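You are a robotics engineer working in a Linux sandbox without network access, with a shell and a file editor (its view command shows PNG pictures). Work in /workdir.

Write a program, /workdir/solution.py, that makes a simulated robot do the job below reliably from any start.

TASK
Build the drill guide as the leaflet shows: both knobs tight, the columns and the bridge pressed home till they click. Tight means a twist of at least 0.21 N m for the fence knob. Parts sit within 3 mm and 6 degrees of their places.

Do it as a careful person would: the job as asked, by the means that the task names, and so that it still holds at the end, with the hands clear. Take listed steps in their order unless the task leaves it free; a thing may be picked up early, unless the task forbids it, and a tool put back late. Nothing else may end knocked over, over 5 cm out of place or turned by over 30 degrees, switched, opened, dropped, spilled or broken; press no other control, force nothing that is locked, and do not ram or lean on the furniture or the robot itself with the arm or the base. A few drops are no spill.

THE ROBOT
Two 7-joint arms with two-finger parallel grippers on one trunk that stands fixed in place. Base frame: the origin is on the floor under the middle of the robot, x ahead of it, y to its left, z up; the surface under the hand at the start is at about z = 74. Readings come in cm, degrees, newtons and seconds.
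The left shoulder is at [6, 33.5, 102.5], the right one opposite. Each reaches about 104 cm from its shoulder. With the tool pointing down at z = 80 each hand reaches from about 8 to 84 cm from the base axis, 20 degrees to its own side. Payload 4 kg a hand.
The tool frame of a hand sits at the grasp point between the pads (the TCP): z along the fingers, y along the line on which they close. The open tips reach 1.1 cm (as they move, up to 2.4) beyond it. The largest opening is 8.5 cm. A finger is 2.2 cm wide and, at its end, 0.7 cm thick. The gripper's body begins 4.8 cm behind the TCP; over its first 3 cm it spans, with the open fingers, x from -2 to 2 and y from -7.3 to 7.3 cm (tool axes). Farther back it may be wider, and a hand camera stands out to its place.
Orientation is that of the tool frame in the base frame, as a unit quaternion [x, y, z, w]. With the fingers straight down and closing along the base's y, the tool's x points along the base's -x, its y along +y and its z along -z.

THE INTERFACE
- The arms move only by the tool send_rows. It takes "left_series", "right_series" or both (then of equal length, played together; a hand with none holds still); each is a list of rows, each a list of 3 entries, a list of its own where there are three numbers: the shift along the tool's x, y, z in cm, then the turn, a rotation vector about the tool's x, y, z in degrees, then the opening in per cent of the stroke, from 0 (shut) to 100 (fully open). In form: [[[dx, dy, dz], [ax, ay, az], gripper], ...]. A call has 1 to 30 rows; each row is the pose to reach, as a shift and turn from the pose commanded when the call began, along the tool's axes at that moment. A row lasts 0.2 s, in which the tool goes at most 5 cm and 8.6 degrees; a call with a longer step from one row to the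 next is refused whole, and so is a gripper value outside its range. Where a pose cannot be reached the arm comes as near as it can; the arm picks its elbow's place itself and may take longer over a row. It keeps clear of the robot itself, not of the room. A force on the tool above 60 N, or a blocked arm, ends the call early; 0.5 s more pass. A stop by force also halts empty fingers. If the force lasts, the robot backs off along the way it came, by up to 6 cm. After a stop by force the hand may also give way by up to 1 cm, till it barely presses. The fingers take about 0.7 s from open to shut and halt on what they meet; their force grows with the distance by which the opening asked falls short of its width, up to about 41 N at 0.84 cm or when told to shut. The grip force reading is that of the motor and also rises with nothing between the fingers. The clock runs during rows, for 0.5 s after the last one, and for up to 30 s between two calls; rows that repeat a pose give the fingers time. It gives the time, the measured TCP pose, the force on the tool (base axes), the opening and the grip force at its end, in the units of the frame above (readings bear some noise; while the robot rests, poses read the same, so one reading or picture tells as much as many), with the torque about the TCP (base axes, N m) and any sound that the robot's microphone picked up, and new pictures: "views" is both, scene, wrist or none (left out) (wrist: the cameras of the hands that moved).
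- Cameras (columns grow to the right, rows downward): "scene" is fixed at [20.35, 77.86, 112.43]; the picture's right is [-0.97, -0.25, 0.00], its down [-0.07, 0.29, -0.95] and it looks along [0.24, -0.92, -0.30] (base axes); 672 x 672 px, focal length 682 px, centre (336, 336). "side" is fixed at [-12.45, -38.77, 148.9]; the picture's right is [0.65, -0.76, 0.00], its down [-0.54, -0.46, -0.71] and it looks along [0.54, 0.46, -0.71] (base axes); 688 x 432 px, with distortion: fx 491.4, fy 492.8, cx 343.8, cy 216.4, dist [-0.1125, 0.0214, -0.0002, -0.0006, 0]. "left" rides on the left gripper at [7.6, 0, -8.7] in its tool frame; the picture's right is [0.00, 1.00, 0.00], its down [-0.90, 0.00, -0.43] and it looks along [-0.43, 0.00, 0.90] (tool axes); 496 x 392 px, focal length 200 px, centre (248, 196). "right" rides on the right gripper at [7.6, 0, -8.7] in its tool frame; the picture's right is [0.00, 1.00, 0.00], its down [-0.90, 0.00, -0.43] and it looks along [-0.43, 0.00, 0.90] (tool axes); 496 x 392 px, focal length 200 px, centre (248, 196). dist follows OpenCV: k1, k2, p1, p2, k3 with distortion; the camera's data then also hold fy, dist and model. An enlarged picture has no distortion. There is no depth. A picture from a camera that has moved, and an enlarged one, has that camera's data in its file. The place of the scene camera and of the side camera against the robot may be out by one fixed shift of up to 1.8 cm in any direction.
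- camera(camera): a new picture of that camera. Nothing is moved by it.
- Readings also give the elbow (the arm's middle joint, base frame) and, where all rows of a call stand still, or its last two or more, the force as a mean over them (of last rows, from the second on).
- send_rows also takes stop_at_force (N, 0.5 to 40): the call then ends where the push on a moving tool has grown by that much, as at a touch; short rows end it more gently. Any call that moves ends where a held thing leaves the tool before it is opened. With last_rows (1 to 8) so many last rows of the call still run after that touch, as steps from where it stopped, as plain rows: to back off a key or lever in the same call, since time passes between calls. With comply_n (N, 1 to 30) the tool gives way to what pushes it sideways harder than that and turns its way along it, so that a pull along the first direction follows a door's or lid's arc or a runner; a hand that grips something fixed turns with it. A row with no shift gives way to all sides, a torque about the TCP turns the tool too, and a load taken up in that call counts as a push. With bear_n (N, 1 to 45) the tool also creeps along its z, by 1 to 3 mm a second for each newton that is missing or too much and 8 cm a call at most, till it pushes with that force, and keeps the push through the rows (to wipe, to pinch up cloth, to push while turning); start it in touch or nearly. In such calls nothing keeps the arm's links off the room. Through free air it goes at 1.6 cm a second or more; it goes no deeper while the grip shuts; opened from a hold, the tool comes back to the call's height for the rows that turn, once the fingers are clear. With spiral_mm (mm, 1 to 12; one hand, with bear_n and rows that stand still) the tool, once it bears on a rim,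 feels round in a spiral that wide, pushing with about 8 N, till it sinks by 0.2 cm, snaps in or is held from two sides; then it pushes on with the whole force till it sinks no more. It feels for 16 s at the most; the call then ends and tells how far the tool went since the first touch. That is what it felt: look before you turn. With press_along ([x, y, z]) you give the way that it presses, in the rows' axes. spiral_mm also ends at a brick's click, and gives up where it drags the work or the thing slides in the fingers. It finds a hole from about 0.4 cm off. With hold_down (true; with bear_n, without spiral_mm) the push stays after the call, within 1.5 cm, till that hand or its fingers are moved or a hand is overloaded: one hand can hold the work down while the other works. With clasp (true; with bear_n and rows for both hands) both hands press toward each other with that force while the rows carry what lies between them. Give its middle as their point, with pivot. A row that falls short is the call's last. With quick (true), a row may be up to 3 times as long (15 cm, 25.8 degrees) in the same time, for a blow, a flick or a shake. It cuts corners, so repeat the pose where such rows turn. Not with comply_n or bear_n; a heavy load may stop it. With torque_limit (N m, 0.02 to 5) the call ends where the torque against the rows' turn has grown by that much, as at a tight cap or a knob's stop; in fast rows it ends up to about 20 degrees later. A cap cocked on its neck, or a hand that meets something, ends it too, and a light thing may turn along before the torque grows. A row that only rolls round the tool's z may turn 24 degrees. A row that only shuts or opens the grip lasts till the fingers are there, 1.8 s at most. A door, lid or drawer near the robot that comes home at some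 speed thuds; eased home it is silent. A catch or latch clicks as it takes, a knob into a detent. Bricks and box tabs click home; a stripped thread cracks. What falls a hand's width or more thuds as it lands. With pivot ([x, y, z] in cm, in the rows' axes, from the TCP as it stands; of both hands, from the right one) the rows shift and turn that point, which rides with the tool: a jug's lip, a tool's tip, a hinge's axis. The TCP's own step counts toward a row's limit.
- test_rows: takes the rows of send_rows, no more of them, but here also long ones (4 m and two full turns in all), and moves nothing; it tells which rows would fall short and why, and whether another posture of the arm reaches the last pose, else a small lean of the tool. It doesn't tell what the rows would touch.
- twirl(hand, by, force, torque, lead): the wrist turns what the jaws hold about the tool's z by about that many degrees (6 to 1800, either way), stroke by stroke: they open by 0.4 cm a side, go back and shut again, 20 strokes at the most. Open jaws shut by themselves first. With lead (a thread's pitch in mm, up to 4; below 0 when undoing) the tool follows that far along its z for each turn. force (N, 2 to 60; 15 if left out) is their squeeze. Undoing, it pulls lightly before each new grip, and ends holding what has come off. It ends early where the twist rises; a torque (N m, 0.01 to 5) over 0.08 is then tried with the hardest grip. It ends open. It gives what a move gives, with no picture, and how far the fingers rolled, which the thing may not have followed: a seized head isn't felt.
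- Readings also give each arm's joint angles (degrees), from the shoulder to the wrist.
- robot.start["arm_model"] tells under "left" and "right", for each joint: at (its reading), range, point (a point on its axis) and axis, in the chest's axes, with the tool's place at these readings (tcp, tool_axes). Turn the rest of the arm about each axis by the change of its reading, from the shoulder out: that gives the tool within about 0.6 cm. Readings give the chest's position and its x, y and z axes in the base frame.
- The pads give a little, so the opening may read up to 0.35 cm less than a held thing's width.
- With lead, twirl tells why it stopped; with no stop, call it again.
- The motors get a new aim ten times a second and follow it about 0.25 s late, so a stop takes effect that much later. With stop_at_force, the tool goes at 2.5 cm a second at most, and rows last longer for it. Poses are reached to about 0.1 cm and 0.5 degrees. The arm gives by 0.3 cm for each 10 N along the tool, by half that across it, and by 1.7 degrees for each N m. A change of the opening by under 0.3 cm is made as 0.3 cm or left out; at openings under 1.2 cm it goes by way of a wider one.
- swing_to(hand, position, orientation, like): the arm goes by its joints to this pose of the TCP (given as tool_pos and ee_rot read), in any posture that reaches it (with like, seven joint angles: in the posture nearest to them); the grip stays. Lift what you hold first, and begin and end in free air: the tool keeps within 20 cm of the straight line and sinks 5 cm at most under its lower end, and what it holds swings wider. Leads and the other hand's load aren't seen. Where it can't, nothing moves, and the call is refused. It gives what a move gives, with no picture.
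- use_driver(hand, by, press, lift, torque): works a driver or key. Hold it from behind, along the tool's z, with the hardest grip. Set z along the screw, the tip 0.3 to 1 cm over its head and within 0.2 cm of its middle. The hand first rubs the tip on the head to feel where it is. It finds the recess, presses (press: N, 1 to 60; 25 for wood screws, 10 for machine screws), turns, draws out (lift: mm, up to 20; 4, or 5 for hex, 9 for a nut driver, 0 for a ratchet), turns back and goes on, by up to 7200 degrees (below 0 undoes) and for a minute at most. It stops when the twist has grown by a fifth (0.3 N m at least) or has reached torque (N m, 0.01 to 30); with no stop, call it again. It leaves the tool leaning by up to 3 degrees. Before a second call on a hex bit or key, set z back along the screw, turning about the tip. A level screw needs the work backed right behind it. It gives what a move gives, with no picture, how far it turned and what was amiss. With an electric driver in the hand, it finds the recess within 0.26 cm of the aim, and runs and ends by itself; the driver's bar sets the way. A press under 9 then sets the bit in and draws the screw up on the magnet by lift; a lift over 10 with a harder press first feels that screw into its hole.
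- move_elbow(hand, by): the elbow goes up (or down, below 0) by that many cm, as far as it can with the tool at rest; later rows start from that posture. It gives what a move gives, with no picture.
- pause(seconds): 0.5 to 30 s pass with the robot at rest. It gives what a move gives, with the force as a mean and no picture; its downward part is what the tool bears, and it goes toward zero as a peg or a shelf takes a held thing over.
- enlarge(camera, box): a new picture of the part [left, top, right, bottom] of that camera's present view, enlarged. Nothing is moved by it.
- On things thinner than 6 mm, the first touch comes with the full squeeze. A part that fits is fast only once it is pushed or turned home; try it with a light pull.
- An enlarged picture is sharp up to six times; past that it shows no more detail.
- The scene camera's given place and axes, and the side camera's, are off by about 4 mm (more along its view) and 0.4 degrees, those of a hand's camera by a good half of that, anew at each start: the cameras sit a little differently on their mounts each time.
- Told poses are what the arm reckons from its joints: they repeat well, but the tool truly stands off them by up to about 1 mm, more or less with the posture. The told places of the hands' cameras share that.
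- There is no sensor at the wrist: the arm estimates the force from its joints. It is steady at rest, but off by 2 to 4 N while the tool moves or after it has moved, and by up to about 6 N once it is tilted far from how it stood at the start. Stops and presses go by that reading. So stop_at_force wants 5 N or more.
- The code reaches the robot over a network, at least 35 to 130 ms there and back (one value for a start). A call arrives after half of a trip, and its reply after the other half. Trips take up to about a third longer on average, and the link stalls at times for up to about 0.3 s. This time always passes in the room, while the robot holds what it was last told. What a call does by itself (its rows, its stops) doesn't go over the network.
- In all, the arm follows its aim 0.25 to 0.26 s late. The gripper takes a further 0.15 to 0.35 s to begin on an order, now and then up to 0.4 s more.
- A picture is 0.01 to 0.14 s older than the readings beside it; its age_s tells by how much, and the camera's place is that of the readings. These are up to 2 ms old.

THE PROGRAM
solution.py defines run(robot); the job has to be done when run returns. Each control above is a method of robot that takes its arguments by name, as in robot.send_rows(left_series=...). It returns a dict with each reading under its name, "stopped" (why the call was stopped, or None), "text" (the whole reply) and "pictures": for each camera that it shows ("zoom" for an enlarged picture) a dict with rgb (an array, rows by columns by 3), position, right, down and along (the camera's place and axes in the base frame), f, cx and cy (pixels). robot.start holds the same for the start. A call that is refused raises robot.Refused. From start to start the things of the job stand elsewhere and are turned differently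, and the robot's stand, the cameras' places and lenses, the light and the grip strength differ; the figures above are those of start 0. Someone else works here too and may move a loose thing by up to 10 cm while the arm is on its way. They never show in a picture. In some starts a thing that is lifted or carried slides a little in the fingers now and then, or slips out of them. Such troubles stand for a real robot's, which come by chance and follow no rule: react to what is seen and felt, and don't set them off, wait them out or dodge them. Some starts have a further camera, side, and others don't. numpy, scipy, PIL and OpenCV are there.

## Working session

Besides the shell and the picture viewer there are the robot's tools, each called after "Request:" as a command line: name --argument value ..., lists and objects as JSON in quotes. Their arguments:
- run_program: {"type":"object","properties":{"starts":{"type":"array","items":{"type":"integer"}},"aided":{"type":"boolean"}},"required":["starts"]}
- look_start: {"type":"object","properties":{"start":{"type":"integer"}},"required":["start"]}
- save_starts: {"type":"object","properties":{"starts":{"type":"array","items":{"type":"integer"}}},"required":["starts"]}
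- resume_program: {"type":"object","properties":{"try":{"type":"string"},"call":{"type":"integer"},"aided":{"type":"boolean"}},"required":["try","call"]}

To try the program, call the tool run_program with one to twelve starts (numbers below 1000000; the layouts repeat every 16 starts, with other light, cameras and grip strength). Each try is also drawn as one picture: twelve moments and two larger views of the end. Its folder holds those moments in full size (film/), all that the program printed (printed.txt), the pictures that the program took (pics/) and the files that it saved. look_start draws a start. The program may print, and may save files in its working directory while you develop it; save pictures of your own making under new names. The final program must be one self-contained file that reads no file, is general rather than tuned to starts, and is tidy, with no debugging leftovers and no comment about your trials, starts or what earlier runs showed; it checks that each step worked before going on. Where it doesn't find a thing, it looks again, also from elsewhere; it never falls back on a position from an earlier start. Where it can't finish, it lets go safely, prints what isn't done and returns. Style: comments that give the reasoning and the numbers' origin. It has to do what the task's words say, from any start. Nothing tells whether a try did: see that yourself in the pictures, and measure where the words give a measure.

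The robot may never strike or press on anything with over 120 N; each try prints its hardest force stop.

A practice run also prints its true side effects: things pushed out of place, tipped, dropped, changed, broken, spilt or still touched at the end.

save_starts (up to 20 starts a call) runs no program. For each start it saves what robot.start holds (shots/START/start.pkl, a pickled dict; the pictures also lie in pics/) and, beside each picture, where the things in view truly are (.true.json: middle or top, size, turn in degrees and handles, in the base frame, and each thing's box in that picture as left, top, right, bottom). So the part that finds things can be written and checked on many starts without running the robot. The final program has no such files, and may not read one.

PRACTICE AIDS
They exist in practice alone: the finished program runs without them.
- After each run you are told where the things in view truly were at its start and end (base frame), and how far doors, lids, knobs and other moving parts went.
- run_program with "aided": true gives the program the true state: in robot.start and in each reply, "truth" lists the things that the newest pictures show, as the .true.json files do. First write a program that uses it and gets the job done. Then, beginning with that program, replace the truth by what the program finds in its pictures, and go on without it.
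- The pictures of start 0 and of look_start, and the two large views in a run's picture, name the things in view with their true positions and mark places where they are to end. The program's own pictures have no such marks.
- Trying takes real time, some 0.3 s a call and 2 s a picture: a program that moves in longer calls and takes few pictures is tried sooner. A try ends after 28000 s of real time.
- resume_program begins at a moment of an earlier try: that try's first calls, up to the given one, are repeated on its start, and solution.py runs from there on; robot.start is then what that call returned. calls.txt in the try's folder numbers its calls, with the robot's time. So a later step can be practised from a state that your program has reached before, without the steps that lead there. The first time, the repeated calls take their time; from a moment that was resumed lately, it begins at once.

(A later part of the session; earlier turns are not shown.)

```bash
cd /workdir/dev; cat g_job.py
```

```text
# ---------------------------------------------------------------------------
# The job
# ---------------------------------------------------------------------------

TABLE = 74.0  # from the task; a touch on the base corrects it
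COLUMN_TOP, CARRIAGE_AT = PLATE + COLUMN.height, np.array([1.5, 0, 5.6])  # the carriage rests on the springs
LUG_TOP = CARRIAGE_AT + LUG_AT + 8.2 * UP
KNOB_START = 3.0  # where a knob stands on the first turn of its thread
HOVER = 1.3  # room under a part over its place, also for one that has slid in the fingers


class Step:
    """A part goes to `at` on the base.

    entry: its height where it first meets what it goes into or onto; mouths: where they meet.
    may_drop: how far above its place it may be let go, being guided from there.
    """

    def __init__(self, kind, at, entry, mouths, may_drop=0.0):
        self.kind, self.seat, self.entry, self.may_drop = kind, pose(at), entry, may_drop
        self.mouths = np.reshape(mouths, (-1, 3))
        self.start = shifted(self.seat, (KNOB_START - at[2]) * UP) if kind is KNOB else self.seat


COLUMN_TOPS = [at + COLUMN_TOP * UP for at in COLUMN_AT]
# The leaflet's steps 2 to 9; step 1, the base, lies ready. Of two places the one farther from the rack comes first.
STEPS = [
    Step(FENCE, (-4.8, 0, PLATE - 1.0), STUD - 1.0, [at + STUD * UP for at in STUD_AT]),
    Step(BUSH, BUSH_AT + (PLATE - 1.1) * UP, PLATE, BUSH_AT + PLATE * UP, 0.55),
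    *[Step(KNOB, at + (PLATE + 1.2) * UP, STUD, at + STUD * UP) for at in STUD_AT],
    *[Step(COLUMN, at + PLATE * UP, BOSS, at + BOSS * UP) for at in COLUMN_AT],
    *[Step(SEAT, at + BOSS * UP, COLUMN_TOP, at + COLUMN_TOP * UP, 8.0) for at in COLUMN_AT],
    *[Step(SPRING, at + (BOSS + SEAT.height) * UP, COLUMN_TOP, at + COLUMN_TOP * UP, 6.0) for at in COLUMN_AT],
    Step(CARRIAGE, CARRIAGE_AT, COLUMN_TOP - 5.2, COLUMN_TOPS, 1.0),
    Step(RING, COLUMN_AT[0] + LUG_TOP * UP, COLUMN_TOP, COLUMN_TOPS[0], 2.5),
    Step(STOP, LUG_TOP - 4.5 * UP, LUG_TOP[2], LUG_TOP, 2.0),
    Step(BRIDGE, (1.5, 0, COLUMN_TOP - 1.0), COLUMN_TOP, COLUMN_TOPS),
]
LEVEL = (0.02, 0.02)  # the base lies flat: its slack in degrees about x and y


def off_seat(kind, T, seat):
    """How far a part is from a place, in cm and degrees, spins and turnings that change nothing aside."""
    shift = norm(apply(T, kind.middle) - apply(seat, kind.middle))
    if not kind.round:
        return shift, norm(rotvec(seat[:3, :3].T @ T[:3, :3]))
    tilt = tilt_of(inv(seat) @ T)
    return shift, min(tilt, 180 - tilt) if kind.reversible else tilt


class Job:
    def __init__(self, robot):
        self.rig, self.bench = Rig(robot), Bench(TABLE)
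        self.hands = [Hand(self.rig, name) for name in ("left", "right")]
        self.active = self.hands[0]
        self.views = []  # the latest close views of the part that is next

    # -- getting about

    def fly_to(self, hand, goal, opening=None):
        poses, rising = route(Space(self.bench), hand, goal)
        # The fingers open only once they are up and clear.
        later = hand.opening if opening is None else opening
        hand.fly(poses, [hand.opening] * rising + [later] * (len(poses) - rising))
        # Rolling the tool lets the elbow wander, which uses up the wrist's range.
        if abs(hand.swivel() - 15) > 45:
            self.rig.call("move_elbow", hand=hand.name, by=25)
            hand.fly([goal])

    def park(self, hand):
        if not near(hand.aim, hand.rest, 2, 20):
            self.fly_to(hand, hand.rest)

    def travel(self, hand, goal, opening=None):
        for other in self.hands:
            if other is not hand:
                self.park(other)
        self.active = hand
        self.fly_to(hand, goal, opening)

    def look_at(self, target, radius, count=2, without=()):
        """Pictures of a place from different sides, by the hand that is at work unless it is across the board."""
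        space, others = Space(self.bench), self.bench.bodies(without)
        for hand in sorted(self.hands, key=lambda h: -h.side * target[1] - 20 * (h is self.active)):
            views = []
            for tool in lookouts(space, hand, target, radius, count, others):
                self.travel(hand, tool)
                views.append(hand.look(around(target, radius)))
            if views:
                return views
        raise Trouble("no camera can be brought to the place")

    # -- the first look round

    def station(self, hand, eye, target, spin):
        """Brings the camera to a place given from the base, or nearer to the robot if that is out of reach."""
        centre = self.bench.base[:3, 3]
        tools = np.array([viewpoint(centre + eye - [back, 0, 0], centre + target, spin) for back in range(0, 30, 2)])
        self.travel(hand, tools[(hand.leeway(tools) > 0).argmax()])

    def base_view(self, hand):
        corners = [(x, y, z) for x in (-7, 7) for y in (-9.5, 9.5) for z in (0, 3)]
        return hand.look(self.bench.base[:3, 3] + corners)

    def overview(self, hand):
        """Pictures of the hand's half of the bench from three sides, and of the base from the same places."""
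        wide, of_base, s = [], [], hand.side
        for eye, target, spin in (((-15, 14 * s, 33), (-2, 17 * s, 0), 90), ((12, 10 * s, 31), (8, 14 * s, 0), 180),
                                  ((-3, 30 * s, 33), (0, 16 * s, 0), 265)):
            self.station(hand, np.array(eye), np.array(target), spin * s)
            # The part of the picture above the fingers, in two halves for twice the detail.
            wide += [hand.snap([0, 0, 256, 232]), hand.snap([240, 0, 496, 232])]
            of_base.append(self.base_view(hand))
        return wide, of_base

    def touch_base(self, hand):
        """The height of the board, felt on the base's plate between bush hole and edge."""
        spot = apply(self.bench.base, [4.2, 0, PLATE]) + tip_of(0) * UP
        self.travel(hand, self.upright_over(hand, spot + 1.5 * UP), 0.0)
        if hand.feel(shifted(hand.aim, -3 * UP), 0.15):
            raise Trouble("the fingers did not meet the base")
        return hand.pose()[2, 3] - tip_of(0) - PLATE

    def upright_over(self, hand, point):
        """A pose with the tool straight down at a point, spun as little as is handy from where it is."""
        spins = np.arange(-180, 180, 15.0)
        tools = pose(point, aimed([0, 0, 0], lean_and_spin(hand.aim[:3, :3])[1] + spins))
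        crowded = Space(self.bench).shortfall(tools, 0.0, 0.0) > 0
        return tools[(awkwardness(hand, tools) + abs(spins) / 300 + 5 * crowded).argmin()]

    def survey(self):
        """Finds the base, trues the cameras on it, and lists the parts and what stands round them."""
        bench = self.bench
        wide = [hand.view(self.rig.call("camera", camera=hand.name)["pictures"][hand.name]) for hand in self.hands]
        if bench.find_base(wide) < 0.15:
            raise Trouble("the base is not in sight")
        of_base = []
        for hand in sorted(self.hands, key=lambda h: abs(h.pose()[1, 3] - bench.base[1, 3])):
            # Until the bench is mapped, the hands keep above the height of the columns in their rack.
            bench.clutter[:] = bench.base[2, 3] + COLUMN.height
            bench.clutter[norm(bench.grid.points()[..., :2] - bench.base[:2, 3]) < 18] = 0
            views = self.overview(hand)
            wide, of_base = wide + views[0], of_base + views[1]
            for eye, spin in (((3, 3 * hand.side, 21), 220), ((-7, -3 * hand.side, 20), 50)):
                self.station(hand, np.array(eye), UP, spin * hand.side)
                of_base.append(self.base_view(hand))
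            board = bench.base[:3, 3] + Grid((-16, -26), (12, 26), 1.0).points().reshape(-1, 3)
            seen = [sample(v.rgb, v.project(board[v.shows(board)])[None])[0] for v in views[0]]
            hand.lens.gains = (BOARD_RGB / np.median(np.vstack(seen), 0)).astype(np.float32)
        bench.find_base(wide)
        bench.base, borne = calibrate(of_base, bench.base, 0.3)
        if borne < 0.3:
            raise Trouble("the views of the base don't agree")
        bench.base[2, 3] = self.touch_base(self.active)
        bench.base, _ = calibrate(of_base, bench.base, 0.005)
        if not bench.find_board(wide):
            raise Trouble("the parts board is not in sight")
        bench.find_clutter(wide)
        bench.loose = []
        for family in FAMILIES:
            bench.find_parts(family, wide)

    def seek_base(self):
        """Looks for the base from high up, turning the cameras to several parts of the bench."""
        for hand, y in itertools.product(self.hands, (15, -5)):
            self.travel(hand, viewpoint(np.array([38, y * hand.side, 114]), np.array([48, 0, TABLE]), 180 * hand.side))
            if self.bench.find_base([hand.snap([0, 0, 496, 392])]) >= 0.15:
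                return

    # -- finding things afresh

    def measure_guide(self, views, shift, turn, others=()):
        """Fits the base and what is on it, if it has moved by no more than this. Tells whether it was found."""
        guide, slack = Guide(self.bench.built), (shift, shift, 0.01, *LEVEL, turn)
        others = list(others) + self.bench.fixed + [part.body for part in self.bench.loose]
        T, _ = settle(guide, self.bench.base, views, slack, others)
        T, borne = fit_pose(guide, T, views, slack, others, prior=self.bench.base)
        if borne > 0.28:
            self.bench.base = T
        return borne > 0.28

    def find_guide(self):
        """Measures the base anew, wherever it has been pushed or turned to."""
        bench = self.bench
        views = self.look_at(bench.base[:3, 3] + 2 * UP, 11)
        if not self.measure_guide(views, 0.6, 4.0):
            views += self.look_at(bench.base[:3, 3], 19)
            if not (bench.find_base(views) and self.measure_guide(views, 0.6, 4.0)):
                raise Trouble("the base is not to be seen")

    def inspect(self, suspect, seat):
        """Looks closely at what was taken for a part. Gives the part, or its look-alike, that fits best there."""
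        bench, kind = self.bench, suspect.kind
        self.views = self.look_at(suspect.middle, kind.radius + 2.5, without=[suspect])
        bench.loose.remove(suspect)
        grid = Grid(suspect.middle - kind.radius - 3, suspect.middle + kind.radius + 3, 0.2)
        guesses = [suspect.T] + [seat] * int(norm(seat[:2, 3] - suspect.T[:2, 3]) < 4)
        found = [part for rival in next(family for family in FAMILIES if kind in family) if bench.missing(rival)
                 for part in bench.search(rival, self.views, grid, more=guesses if rival is kind else ())[:1]]
        return max(found + [Part(kind, suspect.T, 0.0)], key=lambda p: p.score + 0.05 * (p.kind is kind))

    def locate(self, kind, seat):
        """A loose part of the kind, just seen from close by. It looks wider and wider for one that is gone."""
        bench, rejected = self.bench, []
        family = next(family for family in FAMILIES if kind in family)
        for _ in range(7):
            suspects = [part for part in bench.loose if part.kind is kind]
            if not suspects:
                bench.find_parts(family, sum((self.overview(hand)[0] for hand in self.hands), []), rejected)
                if bench.missing(kind) == kind.count - sum(k is kind for k, _ in bench.built):
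                    break
                continue
            suspect = min(suspects, key=lambda p: norm(p.middle - bench.base[:3, 3]) + 30 * (p.score < 0.3))
            part = self.inspect(suspect, seat)
            if part.score > SURE:
                bench.loose.append(part)
                if part.kind is kind:
                    return part
                continue
            rejected.append(part)
            if suspect.score > SURE:  # it was there: someone has moved it, by 10 cm at most, or it has rolled
                bench.find_parts(family, self.look_at(suspect.middle, 13 + kind.radius / 2, 3), rejected)
        part = max([p for p in rejected if p.kind is kind], key=lambda p: p.score, default=None)
        if part is None or part.score < 0.6 * SURE:
            raise Trouble(f"no {kind.name} is to be seen")
        bench.loose.append(part)
        self.views = []
        return part

    # -- taking and putting

    def take(self, part, plan):
        hand, kind, opening = plan.hand, part.kind, plan.width + 2 * plan.gap
        # It stops with the tips short of the part, to look whether the part is still there.
        skin = apply(inv(plan.grasp), kind.shape.skin()[0])
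        top = skin[(abs(skin[:, 0]) < 2) & (abs(skin[:, 1]) < 4), 2].min()
        self.travel(hand, part.T @ plan.grasp @ pose(-np.clip(tip_of(plan.width) - top + 1.5, 3, 7) * UP), opening)
        view, others = hand.look(around(part.middle, kind.radius + 1)), self.bench.bodies([part])
        if scored(kind, part.T, [view], others, (0.15, 0.15, 0.1, 2, 2, 2)).score < 0.4 * min(part.score, 0.5):
            raise Trouble(f"the {kind.name} is no longer where it was seen")
        views = [view] + [v for v in self.views if v.lens is hand.lens]
        part.T, _ = fit_pose(kind.shape, part.T, views, (0.15, 0.15, 0.04, 1, 1, 2), others, reaches=(0.15, 0.1, 0.07))
        tool = part.T @ plan.grasp
        hand.go(tool @ pose(-3 * UP))
        if not hand.feel(tool, 0.4):
            if norm(hand.pose()[:3, 3] - tool[:3, 3]) > 0.4:
                raise Trouble(f"the fingers met something on their way to the {kind.name}")
            hand.go(hand.aim @ pose(-0.08 * UP))
        hand.jaws(0.0)
        if not -0.45 < hand.width() - plan.width < 0.35:
            hand.jaws(opening)
            raise Trouble(f"the fingers closed to {hand.width():.1f} cm, not on the {kind.name}")
        # The pads have brought the part into their middle and square to them.
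        T = inv(hand.pose()) @ part.T
        T[1] = inv(plan.grasp)[1]
        u, _, vt = np.linalg.svd(T[:3, :3])
        hand.held, hand.held_width, hand.source = Part(kind, pose(T[:3, 3], u @ vt)), hand.width(), part.T
        self.bench.loose.remove(part)
        # What stands upright may be in a holder and goes straight up; what lies may be under an edge.
        hand.go(shifted(hand.aim, 2 * UP) if tilt_of(part.T) < 20 else hand.aim @ pose(-2 * UP))

    def measure_hold(self, hand, views):
        """Fits the part in the fingers.

        One viewpoint tells its depth poorly, so its height in the fingers is trusted unless it has plainly slid.
        """
        held, tool, others = hand.held, hand.pose(), self.bench.bodies()
        shape, T, axes = held.kind.shape, tool @ held.T, tool[:3, :3]
        firm, borne = fit_pose(shape, T, views, (0.15, 0.05, 0.05, 0.7, 2, 1), others, axes)
        slack = (0.5, 0.08, 1.0, 1, 15, 1.5)
        slid, _ = settle(shape, T, views, slack, others, axes)
        slid, slid_borne = fit_pose(shape, slid, views, (0.15, 0.05, 0.6, 0.7, 10, 1), others, axes, prior=T)
        held.T = inv(tool) @ (slid if slid_borne > 1.2 * borne + 0.02 else firm)
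        return max(borne, slid_borne)

    def let_go(self, hand, T):
        """Opens the fingers and backs off. The part is then taken to be at T."""
        self.bench.loose.append(Part(hand.held.kind, T))
        hand.held = None
        hand.jaws(hand.held_width + 2 * RELEASE_GAP)
        hand.go(hand.aim @ pose(-3 * UP))

    def lay_down(self, hand, goal):
        """Sets the held part down at a pose on the bench."""
        # A holder is 4.5 deep at the most.
        self.travel(hand, shifted(goal, (5 if tilt_of(goal) < 20 else 2) * UP) @ inv(hand.held.T))
        middle = apply(hand.pose() @ hand.held.T, hand.held.kind.middle)
        self.measure_hold(hand, [hand.look(around(middle, hand.held.kind.radius + 1))])
        tool = goal @ inv(hand.held.T)
        hand.go(shifted(tool, (hand.aim[2, 3] - tool[2, 3]) * UP))
        hand.feel(shifted(tool, -0.1 * UP))
        self.let_go(hand, hand.pose() @ hand.held.T)

    def insert(self, step, plan):
        """Lines the held part up over its place by picture and lowers it by feel."""
        hand, bench, kind = plan.hand, self.bench, step.kind
        seat = inv(bench.base) @ plan.goal
        rise = step.entry - step.start[2, 3]

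        def tool_at(height, aside=(0, 0, 0)):
            tool = shifted(bench.base @ seat, height * UP) @ inv(hand.held.T)
            return shifted(tool, rot_z(yaw_of(tool)) @ aside)

        self.travel(hand, tool_at(rise + HOVER))
        # The picture is least sure along the tool's x, so further tries go that way first.
        for aside in ((0, 0, 0), (0, 0, 0), (0.1, 0, 0), (-0.1, 0, 0), (0, 0.08, 0), (0, -0.08, 0), (0.2, 0, 0),
                      (-0.2, 0, 0)):
            T = hand.pose() @ hand.held.T
            mouth = min(apply(bench.base, step.mouths), key=lambda p: norm(p - (hand.pose() @ CAMERA)[:3, 3]))
            views = [hand.look(around([mouth, mouth + HOVER * UP], 2.4)),
                     hand.look(np.vstack([around(mouth, 5), apply(T, np.vstack(kind.shape.corners()))]))]
            if self.measure_hold(hand, views) < 0.15:
                raise Trouble(f"the {kind.name} can't be made out in the fingers")
            if not self.measure_guide(views, 0.25, 1.0, [(kind.shape, hand.pose() @ hand.held.T)]):
                raise Trouble("the base is no longer where it was seen")
            hand.go(tool_at(rise + 0.5, aside))
            if hand.feel(tool_at(rise - 0.5, aside), 0.15):
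                hand.feel(tool_at(plan.drop - 0.1 * (plan.drop == 0), aside), 0.4)
            above = hand.pose()[2, 3] - tool_at(0)[2, 3]
            if above < plan.drop + 0.4:
                break
            hand.go(shifted(hand.aim, (rise + HOVER - above) * UP))
        else:
            raise Trouble(f"the {kind.name} doesn't go in")
        if kind in (COLUMN, BRIDGE) and tilt_of(hand.aim) > 170:
            hand.press(28)
            hand.play(leg(hand.aim, shifted(hand.aim, 0.8 * UP)))
        self.let_go(hand, bench.base @ step.start)

    def recover(self):
        """After a trouble: puts back what is still held, notes where a lost part fell, and finds the base."""
        for hand in self.hands:
            if hand.held and not hand.has_lost():
                try:
                    self.lay_down(hand, hand.source)
                except Trouble as trouble:
                    print(f"  {trouble}")
            if hand.has_lost():
                T, kind, hand.held = hand.pose() @ hand.held.T, hand.held.kind, None
                fall = apply(T, kind.shape.skin()[0])[:, 2].min() - self.bench.floor.max()
                self.bench.loose.append(Part(kind, shifted(T, -fall * UP)))

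    # -- fastening

    def tighten(self, step):
        """Screws a knob down in strokes of the wrist till the twist stands."""
        hand, bench = self.active, self.bench
        width, opening = 2.8, 2.8 + 2 * RELEASE_GAP
        # With the tips 0.8 over the fence, the pads cover the knob's head all the way down.
        centre = apply(bench.base, step.seat[:3, 3] + (0.8 + tip_of(width)) * UP)
        tools = pose(centre, aimed([0, 0, 0], np.arange(0, 360, 5.0)))
        first = tools[abs(hand.side * hand.joints(tools, 15)[3] + 135).argmin()]
        self.travel(hand, shifted(first, 3 * UP), opening)
        if not hand.feel(first, 0.4):
            raise Trouble("the fingers met something on their way to the knob")

        def rolled(angle, down=0.0):
            return shifted(first @ pose(R=rot_z(angle)), -down * UP)

        def roll(start, end, stride, down=0.0, **options):
            angles = np.linspace(start, end, int(np.ceil(abs(end - start) / stride)) + 1)[1:]
            return hand.play([rolled(angle, down) for angle in angles], **options)

        def twist():
            return hand.read("moment")[2]

        turned, idle, grip = 0.0, [], 0.0
        while turned < 3200:  # the thread takes six turns
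            hand.jaws(grip)
            if abs(hand.width() - width) > 0.4:
                hand.jaws(opening)
                raise Trouble("the knob is not between the fingers")
            # At 36 N the pads slip at about 0.4 N m, which spares the thread.
            if not grip and hand.read("grip_force") > 38:
                grip = hand.width() - 0.84 * 36 / hand.read("grip_force")
                hand.jaws(grip)
            idle.append(twist())
            # 0.4 cm of give in the arm bears down with 13 N, so that the base doesn't turn along.
            hand.play([rolled(0, 0.2), rolled(0, 0.4)])
            free = roll(0, 270, 23 if turned < 1500 else 10, 0.45, torque_limit=0.28)
            angle = 270 if free else rotvec(first[:3, :3].T @ hand.aim[:3, :3])[2] % 360
            angle, held = angle * (angle < 320), []
            for _ in range(0 if free else 3):
                roll(angle, angle + 4, 4, 0.45)
                angle += 4
                held.append(twist())
            hand.play([rolled(angle)])
            hand.jaws(opening)
            idle.append(twist())
            if held and np.mean(held) - np.mean(idle) > 0.24:
                hand.go(shifted(hand.aim, 3 * UP))
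                return
            roll(angle, 0, 23)
            turned += angle + 20
        raise Trouble("the knob doesn't come tight")

    def press_home(self, step, clicks):
        """Presses with the shut finger tips over each column till the part has clicked."""
        hand, top = self.active, step.seat[2, 3] + step.kind.height
        for force, mouth in itertools.product((30, 42), step.mouths):
            if self.rig.clicks > clicks:
                return
            spot = apply(self.bench.base, [*mouth[:2], top + tip_of(0)])
            self.travel(hand, self.upright_over(hand, spot + 1.5 * UP), 0.0)
            if hand.feel(shifted(hand.aim, -1.9 * UP), 0.15):
                raise Trouble(f"the finger tips did not meet the {step.kind.name}")
            hand.press(force)
            hand.go(shifted(hand.aim, 5 * UP))
        if self.rig.clicks == clicks:
            raise Trouble(f"the {step.kind.name} doesn't click")

    # -- checking

    def sits(self, kind, seat):
        """Looks whether a part that is on the list of loose ones is in its place on the guide."""
        bench = self.bench
        part = min((p for p in bench.loose if p.kind is kind), key=lambda p: off_seat(kind, p.T, bench.base @ seat))
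        for count in (1, 3):
            views = self.look_at(apply(bench.base @ seat, kind.middle), max(kind.radius + 1.5, 7), count, [part])
            if not self.measure_guide(views, 0.4, 3.0):
                self.find_guide()
            part.T, others = bench.base @ seat, bench.bodies([part])
            slack = (0.08, 0.08, 0.4, 3, 3, 1)
            seen = scored(kind, settle(kind.shape, part.T, views, slack, others)[0], views, others, slack)
            shift, turn = off_seat(kind, seen.T, part.T)
            if seen.score > 0.6 * SURE and shift < 0.3 and turn < 6:
                return part
        return None

    # -- the whole

    def bring(self, step):
        """Moves a part toward its place. Tells whether it should be there now."""
        goal = self.bench.base @ step.start
        part = self.locate(step.kind, goal)
        shift, turn = off_seat(step.kind, part.T, goal)
        if shift < 0.3 and turn < 6:
            return True
        hands = [(hand, 0.3 * (hand is not self.active)) for hand in self.hands]
        plan, direct = plan_for(self.bench, part, goal, step.may_drop, hands)
        self.take(part, plan)
        if direct:
            self.insert(step, plan)
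        else:
            self.lay_down(plan.hand, plan.goal)
        return direct

    def do(self, step):
        bench, kind, clicks, placed = self.bench, step.kind, self.rig.clicks, False
        for _ in range(10):
            try:
                part = placed and self.sits(kind, step.start)
                if not part:
                    placed = False
                    placed = self.bring(step)
                    continue
                if kind is KNOB:
                    self.tighten(step)
                    part.T = bench.base @ step.seat
                    if not self.sits(kind, step.seat):
                        raise Trouble("the knob is not down on the fence")
                elif kind in (COLUMN, BRIDGE):
                    self.press_home(step, clicks)
                bench.loose.remove(part)
                bench.built.append((kind, step.seat))
                return
            except Trouble as trouble:
                print(f"{kind.name}: {trouble}")
                self.recover()
        raise Trouble(f"the {kind.name} is not in its place")

    def begin(self):
        for _ in range(3):
            try:
                return self.survey()
            except Trouble as trouble:
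                print(trouble)
                self.seek_base()
        raise Trouble("the bench could not be made out")

    def build(self):
        self.begin()
        for step in STEPS:
            self.do(step)

    def withdraw(self):
        self.recover()
        for hand in sorted(self.hands, key=lambda h: h is not self.active):
            self.park(hand)


SURE = 0.3


def run(robot):
    job = Job(robot)
    try:
        job.build()
        print("The drill guide is built.")
    except Trouble as trouble:
        print(f"Stopped: {trouble}. Not done: " + ", ".join(s.kind.name for s in STEPS[len(job.bench.built):]))
    try:
        job.withdraw()
    except Trouble as trouble:
        print(f"The hands could not be drawn back: {trouble}")
```

```bash
cd /workdir/dev; cat b_parts.py e_arm.py
```

```text
# ---------------------------------------------------------------------------
# The kit. Sizes were measured in enlarged pictures of the parts. Each part's
# origin is under its axis, and its frame is turned as it sits in the guide:
# x from the fence toward the lettering, y along the line of the columns.
# ---------------------------------------------------------------------------

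class Kind:
    """A kind of part.

    grips: (centre, width, height of the band that the pads can bear on, ways to close).
    rests: turns about x and y in which it can lie. Round parts are also sought leaning.
    twins: (turn, rise) after which it has nearly the same outline.
    """

    def __init__(self, name, colour, shape, grips=(), rests=((0, 0),), reversible=False, count=1, twins=()):
        self.name, self.colour, self.shape, self.grips, self.count = name, colour, shape, grips, count
        self.rests = [rot([a, b, 0]) for a, b in rests]
        self.round, self.reversible = shape.round, reversible
        self.least_upward = 0.5 if colour == "white" else -0.3  # bare metal mirrors the board in its sides
        self.twins = [np.eye(4)] + [pose([0, 0, rise], rot(turn)) for turn, rise in twins]
        points, _, painted = shape.skin()
        self.middle = points[painted].mean(0) * ([0, 0, 1] if self.round else 1)
        self.height = max(s.z1 for s in shape.solids)
        self.radius = norm(points - self.middle).max()


ANY_WAY, ACROSS, HALF_TURN = range(0, 360, 15), (0, 180), ((0, 0, 180), 0)
BOTH_ENDS, ONE_END = ((0, 0), (0, 90), (0, 180)), ((0, 0), (0, 90))
COLUMN_AT = [np.array([1.5, y, 0.0]) for y in (-5.5, 5.5)]  # in the base's frame, as are the next two
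STUD_AT = [np.array([-4.3, y, 0.0]) for y in (-3.5, 3.5)]
BUSH_AT = np.array([1.5, 0.0, 0.0])
PLATE, BOSS, STUD = 1.2, 3.8, 3.75  # heights of the base's plate, bosses and studs
LUG_AT = np.array([-2.8, 2.5, 0.0])  # in the carriage's frame

BASE = Kind("base", "teal", Shape(
    [box(-6, 6, -8.5, 8.5, 0, PLATE, 1.4)] + [disc(3.2, PLATE, BOSS, *at[:2]) for at in COLUMN_AT]
    + [disc(0.6, PLATE, STUD, *at[:2], paint=False) for at in STUD_AT],
    [disc(2.1, 0, PLATE, *BUSH_AT[:2])] + [disc(1.45, PLATE, BOSS, *at[:2], chamfer=0.12) for at in COLUMN_AT],
    step=0.35), twins=[HALF_TURN])
FENCE = Kind("fence", "white", Shape(
    [box(-1.8, 1.8, -6.5, 6.5, 1.0, 2.2), box(-1.8, -1.35, -6.5, 6.5, 0, 1.0, paint=False)],
    [disc(0.77, 1.0, 2.2, 0.5, y) for y in (-3.5, 3.5)], step=0.3),
    [((0, y, 1.6), 3.6, 1.2, ACROSS) for y in (0, -1.5, 1.5)],
    ((0, 0), (0, 18), (0, 180), (0, -90), (0, 74)), twins=[HALF_TURN])
BUSH = Kind("bush", "brass", Shape(
    [disc(2.65, 1.1, 2.2), disc(2.0, 0, 1.1)], [disc(0.8, 0, 2.2, chamfer=0.08)]),
    [((0, 0, 1.65), 2.6, 1.1, ANY_WAY)], BOTH_ENDS + ((0, 73.5),))
KNOB = Kind("knob", "black", Shape(
    [disc(2.8, 0.9, 2.1), disc(1.4, 0, 0.9)], [disc(0.66, 0, 2.1)]),
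    [((0, 0, 1.5), 2.8, 1.2, ANY_WAY)], BOTH_ENDS, count=2)
COLUMN = Kind("column", "steel", Shape([disc(1.4, 0, 16.6, chamfer=0.18)], step=0.2),
              [((0, 0, z), 1.4, 4.0, ANY_WAY) for z in (14.4, 11.5, 8.3)], ONE_END, reversible=True, count=2)
SEAT = Kind("spring seat", "black", Shape([disc(2.75, 0, 1.0)], [disc(1.5, 0, 1.0, chamfer=0.08)]),
            [((0, 0, 0.5), 2.75, 1.0, ANY_WAY)], ONE_END, reversible=True, count=2)
SPRING = Kind("spring", "coil", Shape([disc(2.05, 0, 6.0)], [disc(1.65, 0, 6.0)]),
              [((0, 0, z), 2.05, 3.0, ANY_WAY) for z in (4.5, 3.0)], ONE_END, reversible=True, count=2)
CARRIAGE = Kind("carriage", "teal", Shape(
    [disc(2.4, 0, 1.1, paint=False), disc(3.6, 1.1, 5.2, paint=False), disc(4.2, 5.2, 8.2),
     box(-0.9, 0.9, -5.5, 5.5, 5.2, 8.2), disc(3.0, 5.2, 8.2, 0, -5.5), disc(3.0, 5.2, 8.2, 0, 5.5),
     bar((0, 0), LUG_AT[:2], 2.0, 7.0, 8.2), disc(2.05, 8.2, 8.47, paint=False), disc(1.05, 8.47, 10.8, paint=False)],
    [disc(1.5, 5.2, 8.2, 0, y) for y in (-5.5, 5.5)] + [disc(0.88, 7.0, 8.2, *LUG_AT[:2])], step=0.3),
    [((0, 0, 6.9), 4.2, 2.6, (20, 28, 200, 208)), ((0, 0, 3.4), 3.6, 3.0, ANY_WAY)],
    ((0, 0), (0, 80), (0, -75), (0, -100), (0, 150), (0, -150)), twins=[HALF_TURN])
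RING = Kind("stop ring", "red", Shape([disc(2.55, 0, 1.2)], [disc(1.5, 0, 1.2, chamfer=0.06)]),
            [((0, 0, 0.6), 2.55, 1.2, ANY_WAY)], ONE_END, reversible=True)
STOP = Kind("depth stop", "brass", Shape([disc(1.8, 4.5, 6.0), disc(0.8, 0, 4.5, paint=False)], step=0.2),
            [((0, 0, 5.25), 1.8, 1.5, ANY_WAY)], ((0, 0), (0, 84), (0, 180)))
BRIDGE = Kind("bridge", "black", Shape(
    [disc(2.7, 0, 1.6, 0, y) for y in (-5.5, 5.5)] + [bar((0, s * 5.5), (3.4, s * 3.4), 1.8, 0, 1.6) for s in (-1, 1)]
    + [bar((3.4, -3.4), (3.4, 3.4), 1.8, 0, 1.6)], [disc(1.45, 0, 1.0, 0, y) for y in (-5.5, 5.5)], step=0.3),
    [((3.4, 0, 0.8), 1.8, 1.6, ACROSS)], ((0, 0), (0, 180)), twins=[((180, 0, 0), 1.6)])
# Large parts are sought first, so that they can't be taken for small ones; look-alikes go together.
FAMILIES = [COLUMN], [CARRIAGE], [BRIDGE], [FENCE], [SPRING], [RING], [STOP, BUSH], [KNOB, SEAT]

# The parts board: origin on its top, under the place that it leaves for the base.
BOARD_THICK = 1.2
BOARD = Shape([box(-20, 13, -29, 29, -BOARD_THICK, 0)], step=0.6)
COLUMN_RACK = [np.array([9.0, y, 0.0]) for y in (18.5, 25.0)]
FIXTURES = Shape(
    [box(-17.2, -13.6, 10.7, 14.3, 0, 1.5, 0.3), box(-15.8, -12.2, -27.3, -23.7, 0, 4.5, 0.3),
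     box(-15.5, -13.3, -5, 5, 0, 1.2)]
    + [box(x - 1.6, x + 1.6, y - 1.6, y + 1.6, 0, 3.0, 0.3) for x, y, _ in COLUMN_RACK]
    + [disc(1.3, 0, 2.0, 1, y) for y in (18.5, 25.0)]
    + [disc(d, 0, top, 7.4, y) for y in (-25.5, -14.5) for d, top in ((2.2, 5.6), (1.2, 6.8))], step=0.3)

# What else stands on the bench, with heights from the table's top.
TUB = Shape([box(-15, 15, -11.5, 11.5, 0, 8.5, 2.0)], [box(-14.75, 14.75, -11.25, 11.25, 0.3, 8.5, 1.75)], step=0.6)
TUB_WITH_LIP = Shape(TUB.solids + [box(-15.45, 15.45, -11.95, 11.95, 8.2, 8.5, 2.45)], TUB.bores, step=0.6)
TUB_HEAP = Shape([box(-12, 12, -7, 7, 0, 11, 3.0), box(-11, 11, -5, 5, 0, 14.5, 3.0)])
PILE_STEPS = ((0.5, 4.2), (3.0, 7.5))  # (inset, height): the folded shirts, and what lies on them
LEAFLET_HEIGHT, LEAFLET_SLOPE = 26.0, 1.2


# ---------------------------------------------------------------------------
# The arms
# ---------------------------------------------------------------------------

DOWN = np.diag([-1.0, 1.0, -1.0])  # the tool pointing down and closing along y
# The hand camera in the tool's frame, as the robot's description gives it (columns: right, down, along).
CAMERA = pose([7.6, 0, -8.7], np.array([[0, 1, 0], [-0.902, 0, -0.4314], [-0.4314, 0, 0.902]]).T)
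FOCAL, PICTURE = 200.0, np.array([496, 392])
STROKE = 8.5
UPPER_ARM, FOREARM, WRIST = 42.1, 31.45, 30.95  # from the joints' points in robot.start["arm_model"]


def tip_of(width):
    """How far the finger tips reach past the TCP: 2.4 nearly shut and 1.1 open, as they swing on links."""
    return 2.4 - 5.7 * (1 - np.sqrt(1 - ((width / 2 - 0.6) / 5.7) ** 2))


def finger_boxes(width, gap):
    """The fingers in the tool's frame, as pictures show them, swept from a width to `gap` more on each side."""
    tip, inner, outer = tip_of(width), width / 2, width / 2 + gap
    spans = [(1.1, inner, outer + 0.75, tip - 3.75, tip),  # pad: half thickness, from and to in y, from and to in z
             (0.8, inner, outer + 1.35, tip - 3.9, tip - 0.65),  # its back
             (1.4, inner + 0.1, outer + 1.3, tip - 6.2, tip - 3.8),  # its joint
             (1.8, inner + 0.1, outer + 1.2, -7, tip - 6.1),  # inner link
             (0.85, outer, outer + 3.3, tip - 6.2, tip - 4.3),  # knuckle
             (0.6, outer, min(outer + 4.8, 7.3), -9, tip - 6)]  # outer link
    return [box(-half, half, s * y0, s * y1, z0, z1) for half, y0, y1, z0, z1 in spans for s in (-1, 1)]


# Behind the fingers: palm, hinges, plug, camera and its bracket, a second module, the wrist.
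HAND_BODY = [box(-1.25, 1.25, -4.3, 4.3, -10.3, -4.8), box(-2, 2, -3, 3, -8.7, -6.8),
             box(-5.4, -2.9, -1.4, 1.4, -12, -8.3), box(6.4, 9.9, -1.3, 1.3, -11.6, -8.3),
             box(3.7, 7, -1, 1, -12.5, -10.2), box(3, 7, -4.6, 4.6, -16.2, -13.7),
             disc(7.7, -22, -10.1), disc(9.5, -36, -22)]


def lattice(prisms, step):
    """Points on the prisms' surfaces, with their corners."""
    points = []
    for s in prisms:
        half = s.core + s.radius
        spans = [(s.centre[k] - half[k], s.centre[k] + half[k]) for k in (0, 1)] + [(s.z0, s.z1)]
        axes = [np.linspace(a, b, int(np.ceil((b - a) / (step * (2 if s.radius else 1)))) + 1) for a, b in spans]
        p = np.array(list(itertools.product(*axes)))
        p = p[((p == p.min(0)) | (p == p.max(0))).any(1)]
        if s.radius:
            p[:, :2] *= np.minimum(1, s.radius / np.maximum(norm(p[:, :2]), 0.1))[:, None]
        points.append(p)
    return np.vstack(points)


BODY_POINTS = lattice(HAND_BODY, 1.3)


@functools.lru_cache(None)
def finger_points(width, gap):
    boxes = finger_boxes(width, gap)
    return np.vstack([lattice([b], 0.6 if k < 4 else 1.0) for k, b in enumerate(boxes)])


@functools.lru_cache(None)
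def gripper(width):
    """What of the gripper stands in its camera's view."""
    return Shape(finger_boxes(width, 0) + HAND_BODY[:2])


class Trouble(Exception):
    """A step did not go as planned; the text says what was seen or felt."""


def aimed(lean, spin):
    """The tool's rotation when it is spun about its axis and then leant (a level rotation vector)."""
    return rot(lean) @ rot_z(spin) @ DOWN


def lean_and_spin(R):
    leant = rot_between(-UP, R[:, 2])
    return rotvec(leant), yaw_of(leant.T @ R @ DOWN)


def leg(a, b, winding=0, step=3.5, turn=8.0):
    """Poses after a up to b, a row apart, with `winding` extra turns about the tool's axis."""
    (lean_a, spin_a), (lean_b, spin_b) = lean_and_spin(a[:3, :3]), lean_and_spin(b[:3, :3])
    spin = wrap(spin_b - spin_a) + 360 * winding
    shift = b[:3, 3] - a[:3, 3]
    count = int(max(norm(shift) / step, np.hypot(spin, norm(lean_b - lean_a)) / turn)) + 1
    while True:
        part = np.arange(count + 1)[:, None] / count
        turns = aimed(lean_a + part * (lean_b - lean_a), spin_a + part[:, 0] * spin)
        if norm(rotvec(np.swapaxes(turns[:-1], 1, 2) @ turns[1:])).max() <= turn:
            return list(pose(a[:3, 3] + part * shift, turns)[1:])
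        count += 1


class Rig:
    """The robot and its latest readings."""

    def __init__(self, robot):
        self.robot, self.reading = robot, dict(robot.start)
        self.clicks = 0

    def call(self, name, **arguments):
        try:
            reply = getattr(self.robot, name)(**arguments)
        except self.robot.Refused as reason:
            raise Trouble(f"the robot refused a move ({reason})") from reason
        self.reading.update(reply)
        self.clicks += sum(line.count("snap") + line.count("click")
                           for line in reply["text"].splitlines() if line.startswith("heard"))
        return reply


class Hand:
    """One arm with its gripper and camera."""

    def __init__(self, rig, name):
        self.rig, self.name, self.side = rig, name, 1 if name == "left" else -1
        model = rig.reading["arm_model"][name]
        self.shoulder = np.add(rig.reading["chest position"], np.array(model["point"][1]) @ rig.reading["chest axes"])
        self.aim = self.pose()  # the pose last commanded, from which the next rows count
        self.opening = STROKE
        self.lens = Lens()
        self.rest = pose([36, 42 * self.side, 104], aimed([0, 0, 0], 110 * self.side))  # clear of the board
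        self.held = None  # a Part, with its pose in the tool's frame
        self.held_width, self.source = 0.0, None  # the opening on it, and the pose from which it was taken

    def read(self, what):
        return np.array(self.rig.reading[f"{self.name}_{what}"], float)

    def pose(self):
        return pose(self.read("tool_pos"), Rotation.from_quat(self.read("ee_rot")).as_matrix())

    def width(self):
        return float(self.read("gripper_width"))

    # -- what the arm can reach

    def elbow_circle(self, tools):
        """The wrist, and the centre and two radii (up, outward) of the circle on which the elbow lies."""
        wrist = tools[..., :3, 3] - WRIST * tools[..., :3, 2]
        reach, way = norm(wrist - self.shoulder)[..., None], unit(wrist - self.shoulder)
        along = (UPPER_ARM ** 2 - FOREARM ** 2 + reach ** 2) / (2 * reach)
        radius = np.sqrt(np.maximum(UPPER_ARM ** 2 - along ** 2, 1e-3))
        return (wrist, self.shoulder + along * way,
                radius * unit(UP - way * way[..., 2:]), radius * unit(np.cross(UP, way)) * self.side)

    def swivel(self):
        """How far the elbow now stands outward from its highest place."""
        _, centre, up, out = self.elbow_circle(self.pose())
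        arm = self.read("elbow") - centre
        return np.degrees(np.arctan2(arm @ out, arm @ up))

    def joints(self, tools, swivel):
        """Joints 4 to 7 (elbow and wrist), the ones that come to their ends over a table."""
        wrist, centre, up, out = self.elbow_circle(tools)
        elbow = centre + up * np.cos(np.radians(swivel)) + out * np.sin(np.radians(swivel))
        upper, fore, z = unit(elbow - self.shoulder), unit(wrist - elbow), tools[..., :3, 2]
        hinge, knuckle = unit(np.cross(upper, fore)), unit(np.cross(fore, z))
        return (angle_about(upper, fore, hinge), angle_about(hinge, knuckle, fore) * self.side,
                angle_about(fore, z, knuckle), angle_about(knuckle, -tools[..., :3, 1], z) * self.side)

    def leeway(self, tools):
        """Degrees to spare at the tightest joint. The arm picks its own elbow, so two places are tried."""
        spare = np.inf
        for swivel in (5, 30):
            j4, j5, j6, j7 = self.joints(tools, swivel)
            # The ends are 145, 175, 117 and 175; a stretched elbow or wrist is singular. By swinging
            # its elbow the arm gains some 45 degrees of roll, so the last joint never quite rules a pose out.
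            spare = np.minimum.reduce([spare + 0 * j4, 140 - j4, j4 - 18, 160 - abs(j5), 113 - j6, j6 - 20,
                                       (190 - abs(j7)) / 4])
        return spare

    def turning_leg(self, a, b):
        """A leg from a to b that winds the way which keeps the last joint off its ends."""
        def roll(path):
            j7 = self.joints(np.array([self.pose(), a] + path), 15)[3]
            return abs(np.unwrap(np.append(self.read("joint angles")[6], j7), period=360)[-1])
        return min((leg(a, b, winding) for winding in (0, -1, 1)), key=roll)

    # -- moving

    def play(self, poses, openings=None, **options):
        """Sends poses as rows. Tells whether they all ran."""
        openings = [self.opening] * len(poses) if openings is None else openings
        for first in range(0, len(poses), 30):
            steps = inv(self.aim) @ np.array(poses[first:first + 30])
            rows = [[T[:3, 3].tolist(), rotvec(T[:3, :3]).tolist(), float(np.clip(100 * w / STROKE, 0, 100))]
                    for T, w in zip(steps, openings[first:])]
            reply = self.rig.call("send_rows", **{f"{self.name}_series": rows}, **options)
            self.aim, self.opening = poses[first + len(rows) - 1], openings[first + len(rows) - 1]
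            cut = bool(reply["stopped"]) or "out of reach" in reply["text"]
            if cut or "bear_n" in options:
                self.aim = self.pose()
            if cut:
                return False
        return True

    def fly(self, poses, openings=None):
        """Plays poses through free air and makes sure that the tool got there."""
        arrived = self.play(poses + poses[-1:], openings and openings + openings[-1:])
        self.check_hold()
        if not arrived:
            raise Trouble(f"the {self.name} hand stopped on its way ({self.rig.reading['stopped'] or 'out of reach'})")
        # After a press the robot's own aim differs from ours; in free air the tool's pose shows it.
        if not near(self.pose(), self.aim, 0.25, 1.2):
            self.aim = self.pose()
            self.play(leg(self.aim, poses[-1]) + poses[-1:])

    def go(self, goal):
        self.fly(leg(self.aim, goal))

    def feel(self, goal, step=0.3, force=6.0):
        """Goes slowly toward the goal. Tells whether it got there without a touch."""
        arrived = self.play(leg(self.aim, goal, step=step, turn=2.0), stop_at_force=force)
        self.check_hold()
        return arrived

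    def press(self, force):
        """Pushes along the tool for two seconds."""
        self.play([self.aim] * 10, bear_n=force)

    def has_lost(self):
        return self.held is not None and self.width() < self.held_width - 0.6

    def check_hold(self):
        if self.has_lost():
            raise Trouble(f"the {self.held.kind.name} has left the fingers")

    def jaws(self, opening):
        self.play([self.aim], [opening])

    # -- looking

    def view(self, picture):
        return View(picture, self.lens, [(gripper(round(self.width(), 1)), self.pose())])

    def snap(self, box):
        return self.view(self.rig.call("enlarge", camera=self.name, box=[int(v) for v in box])["pictures"]["zoom"])

    def look(self, points):
        """A picture enlarged on the given points."""
        q = apply(inv(self.pose() @ CAMERA @ self.lens.mount), points)
        pixels = np.clip(PICTURE / 2 + FOCAL * q[:, :2] / np.maximum(q[:, 2:], 1), 0, PICTURE)
        low, high = pixels.min(0), pixels.max(0)
        size = PICTURE * np.clip(((high - low) / PICTURE).max(), 1 / 6, 1)  # no more detail past six times
        corner = np.clip((low + high - size) / 2, 0, PICTURE - size)
        return self.snap(np.append(corner, corner + size))


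def viewpoint(eye, target, spin):
    """The tool's pose that has the camera at `eye` and the target in the part clear of the fingers."""
    R = aimed(rotvec(rot_between(-UP, unit(target - eye))), spin)
    return pose(eye - R @ CAMERA[:3, 3], R)


def around(points, margin):
    """The points, spread by a margin every way."""
    return (np.reshape(points, (-1, 1, 3)) + margin * np.vstack([np.eye(3), -np.eye(3)])).reshape(-1, 3)
```

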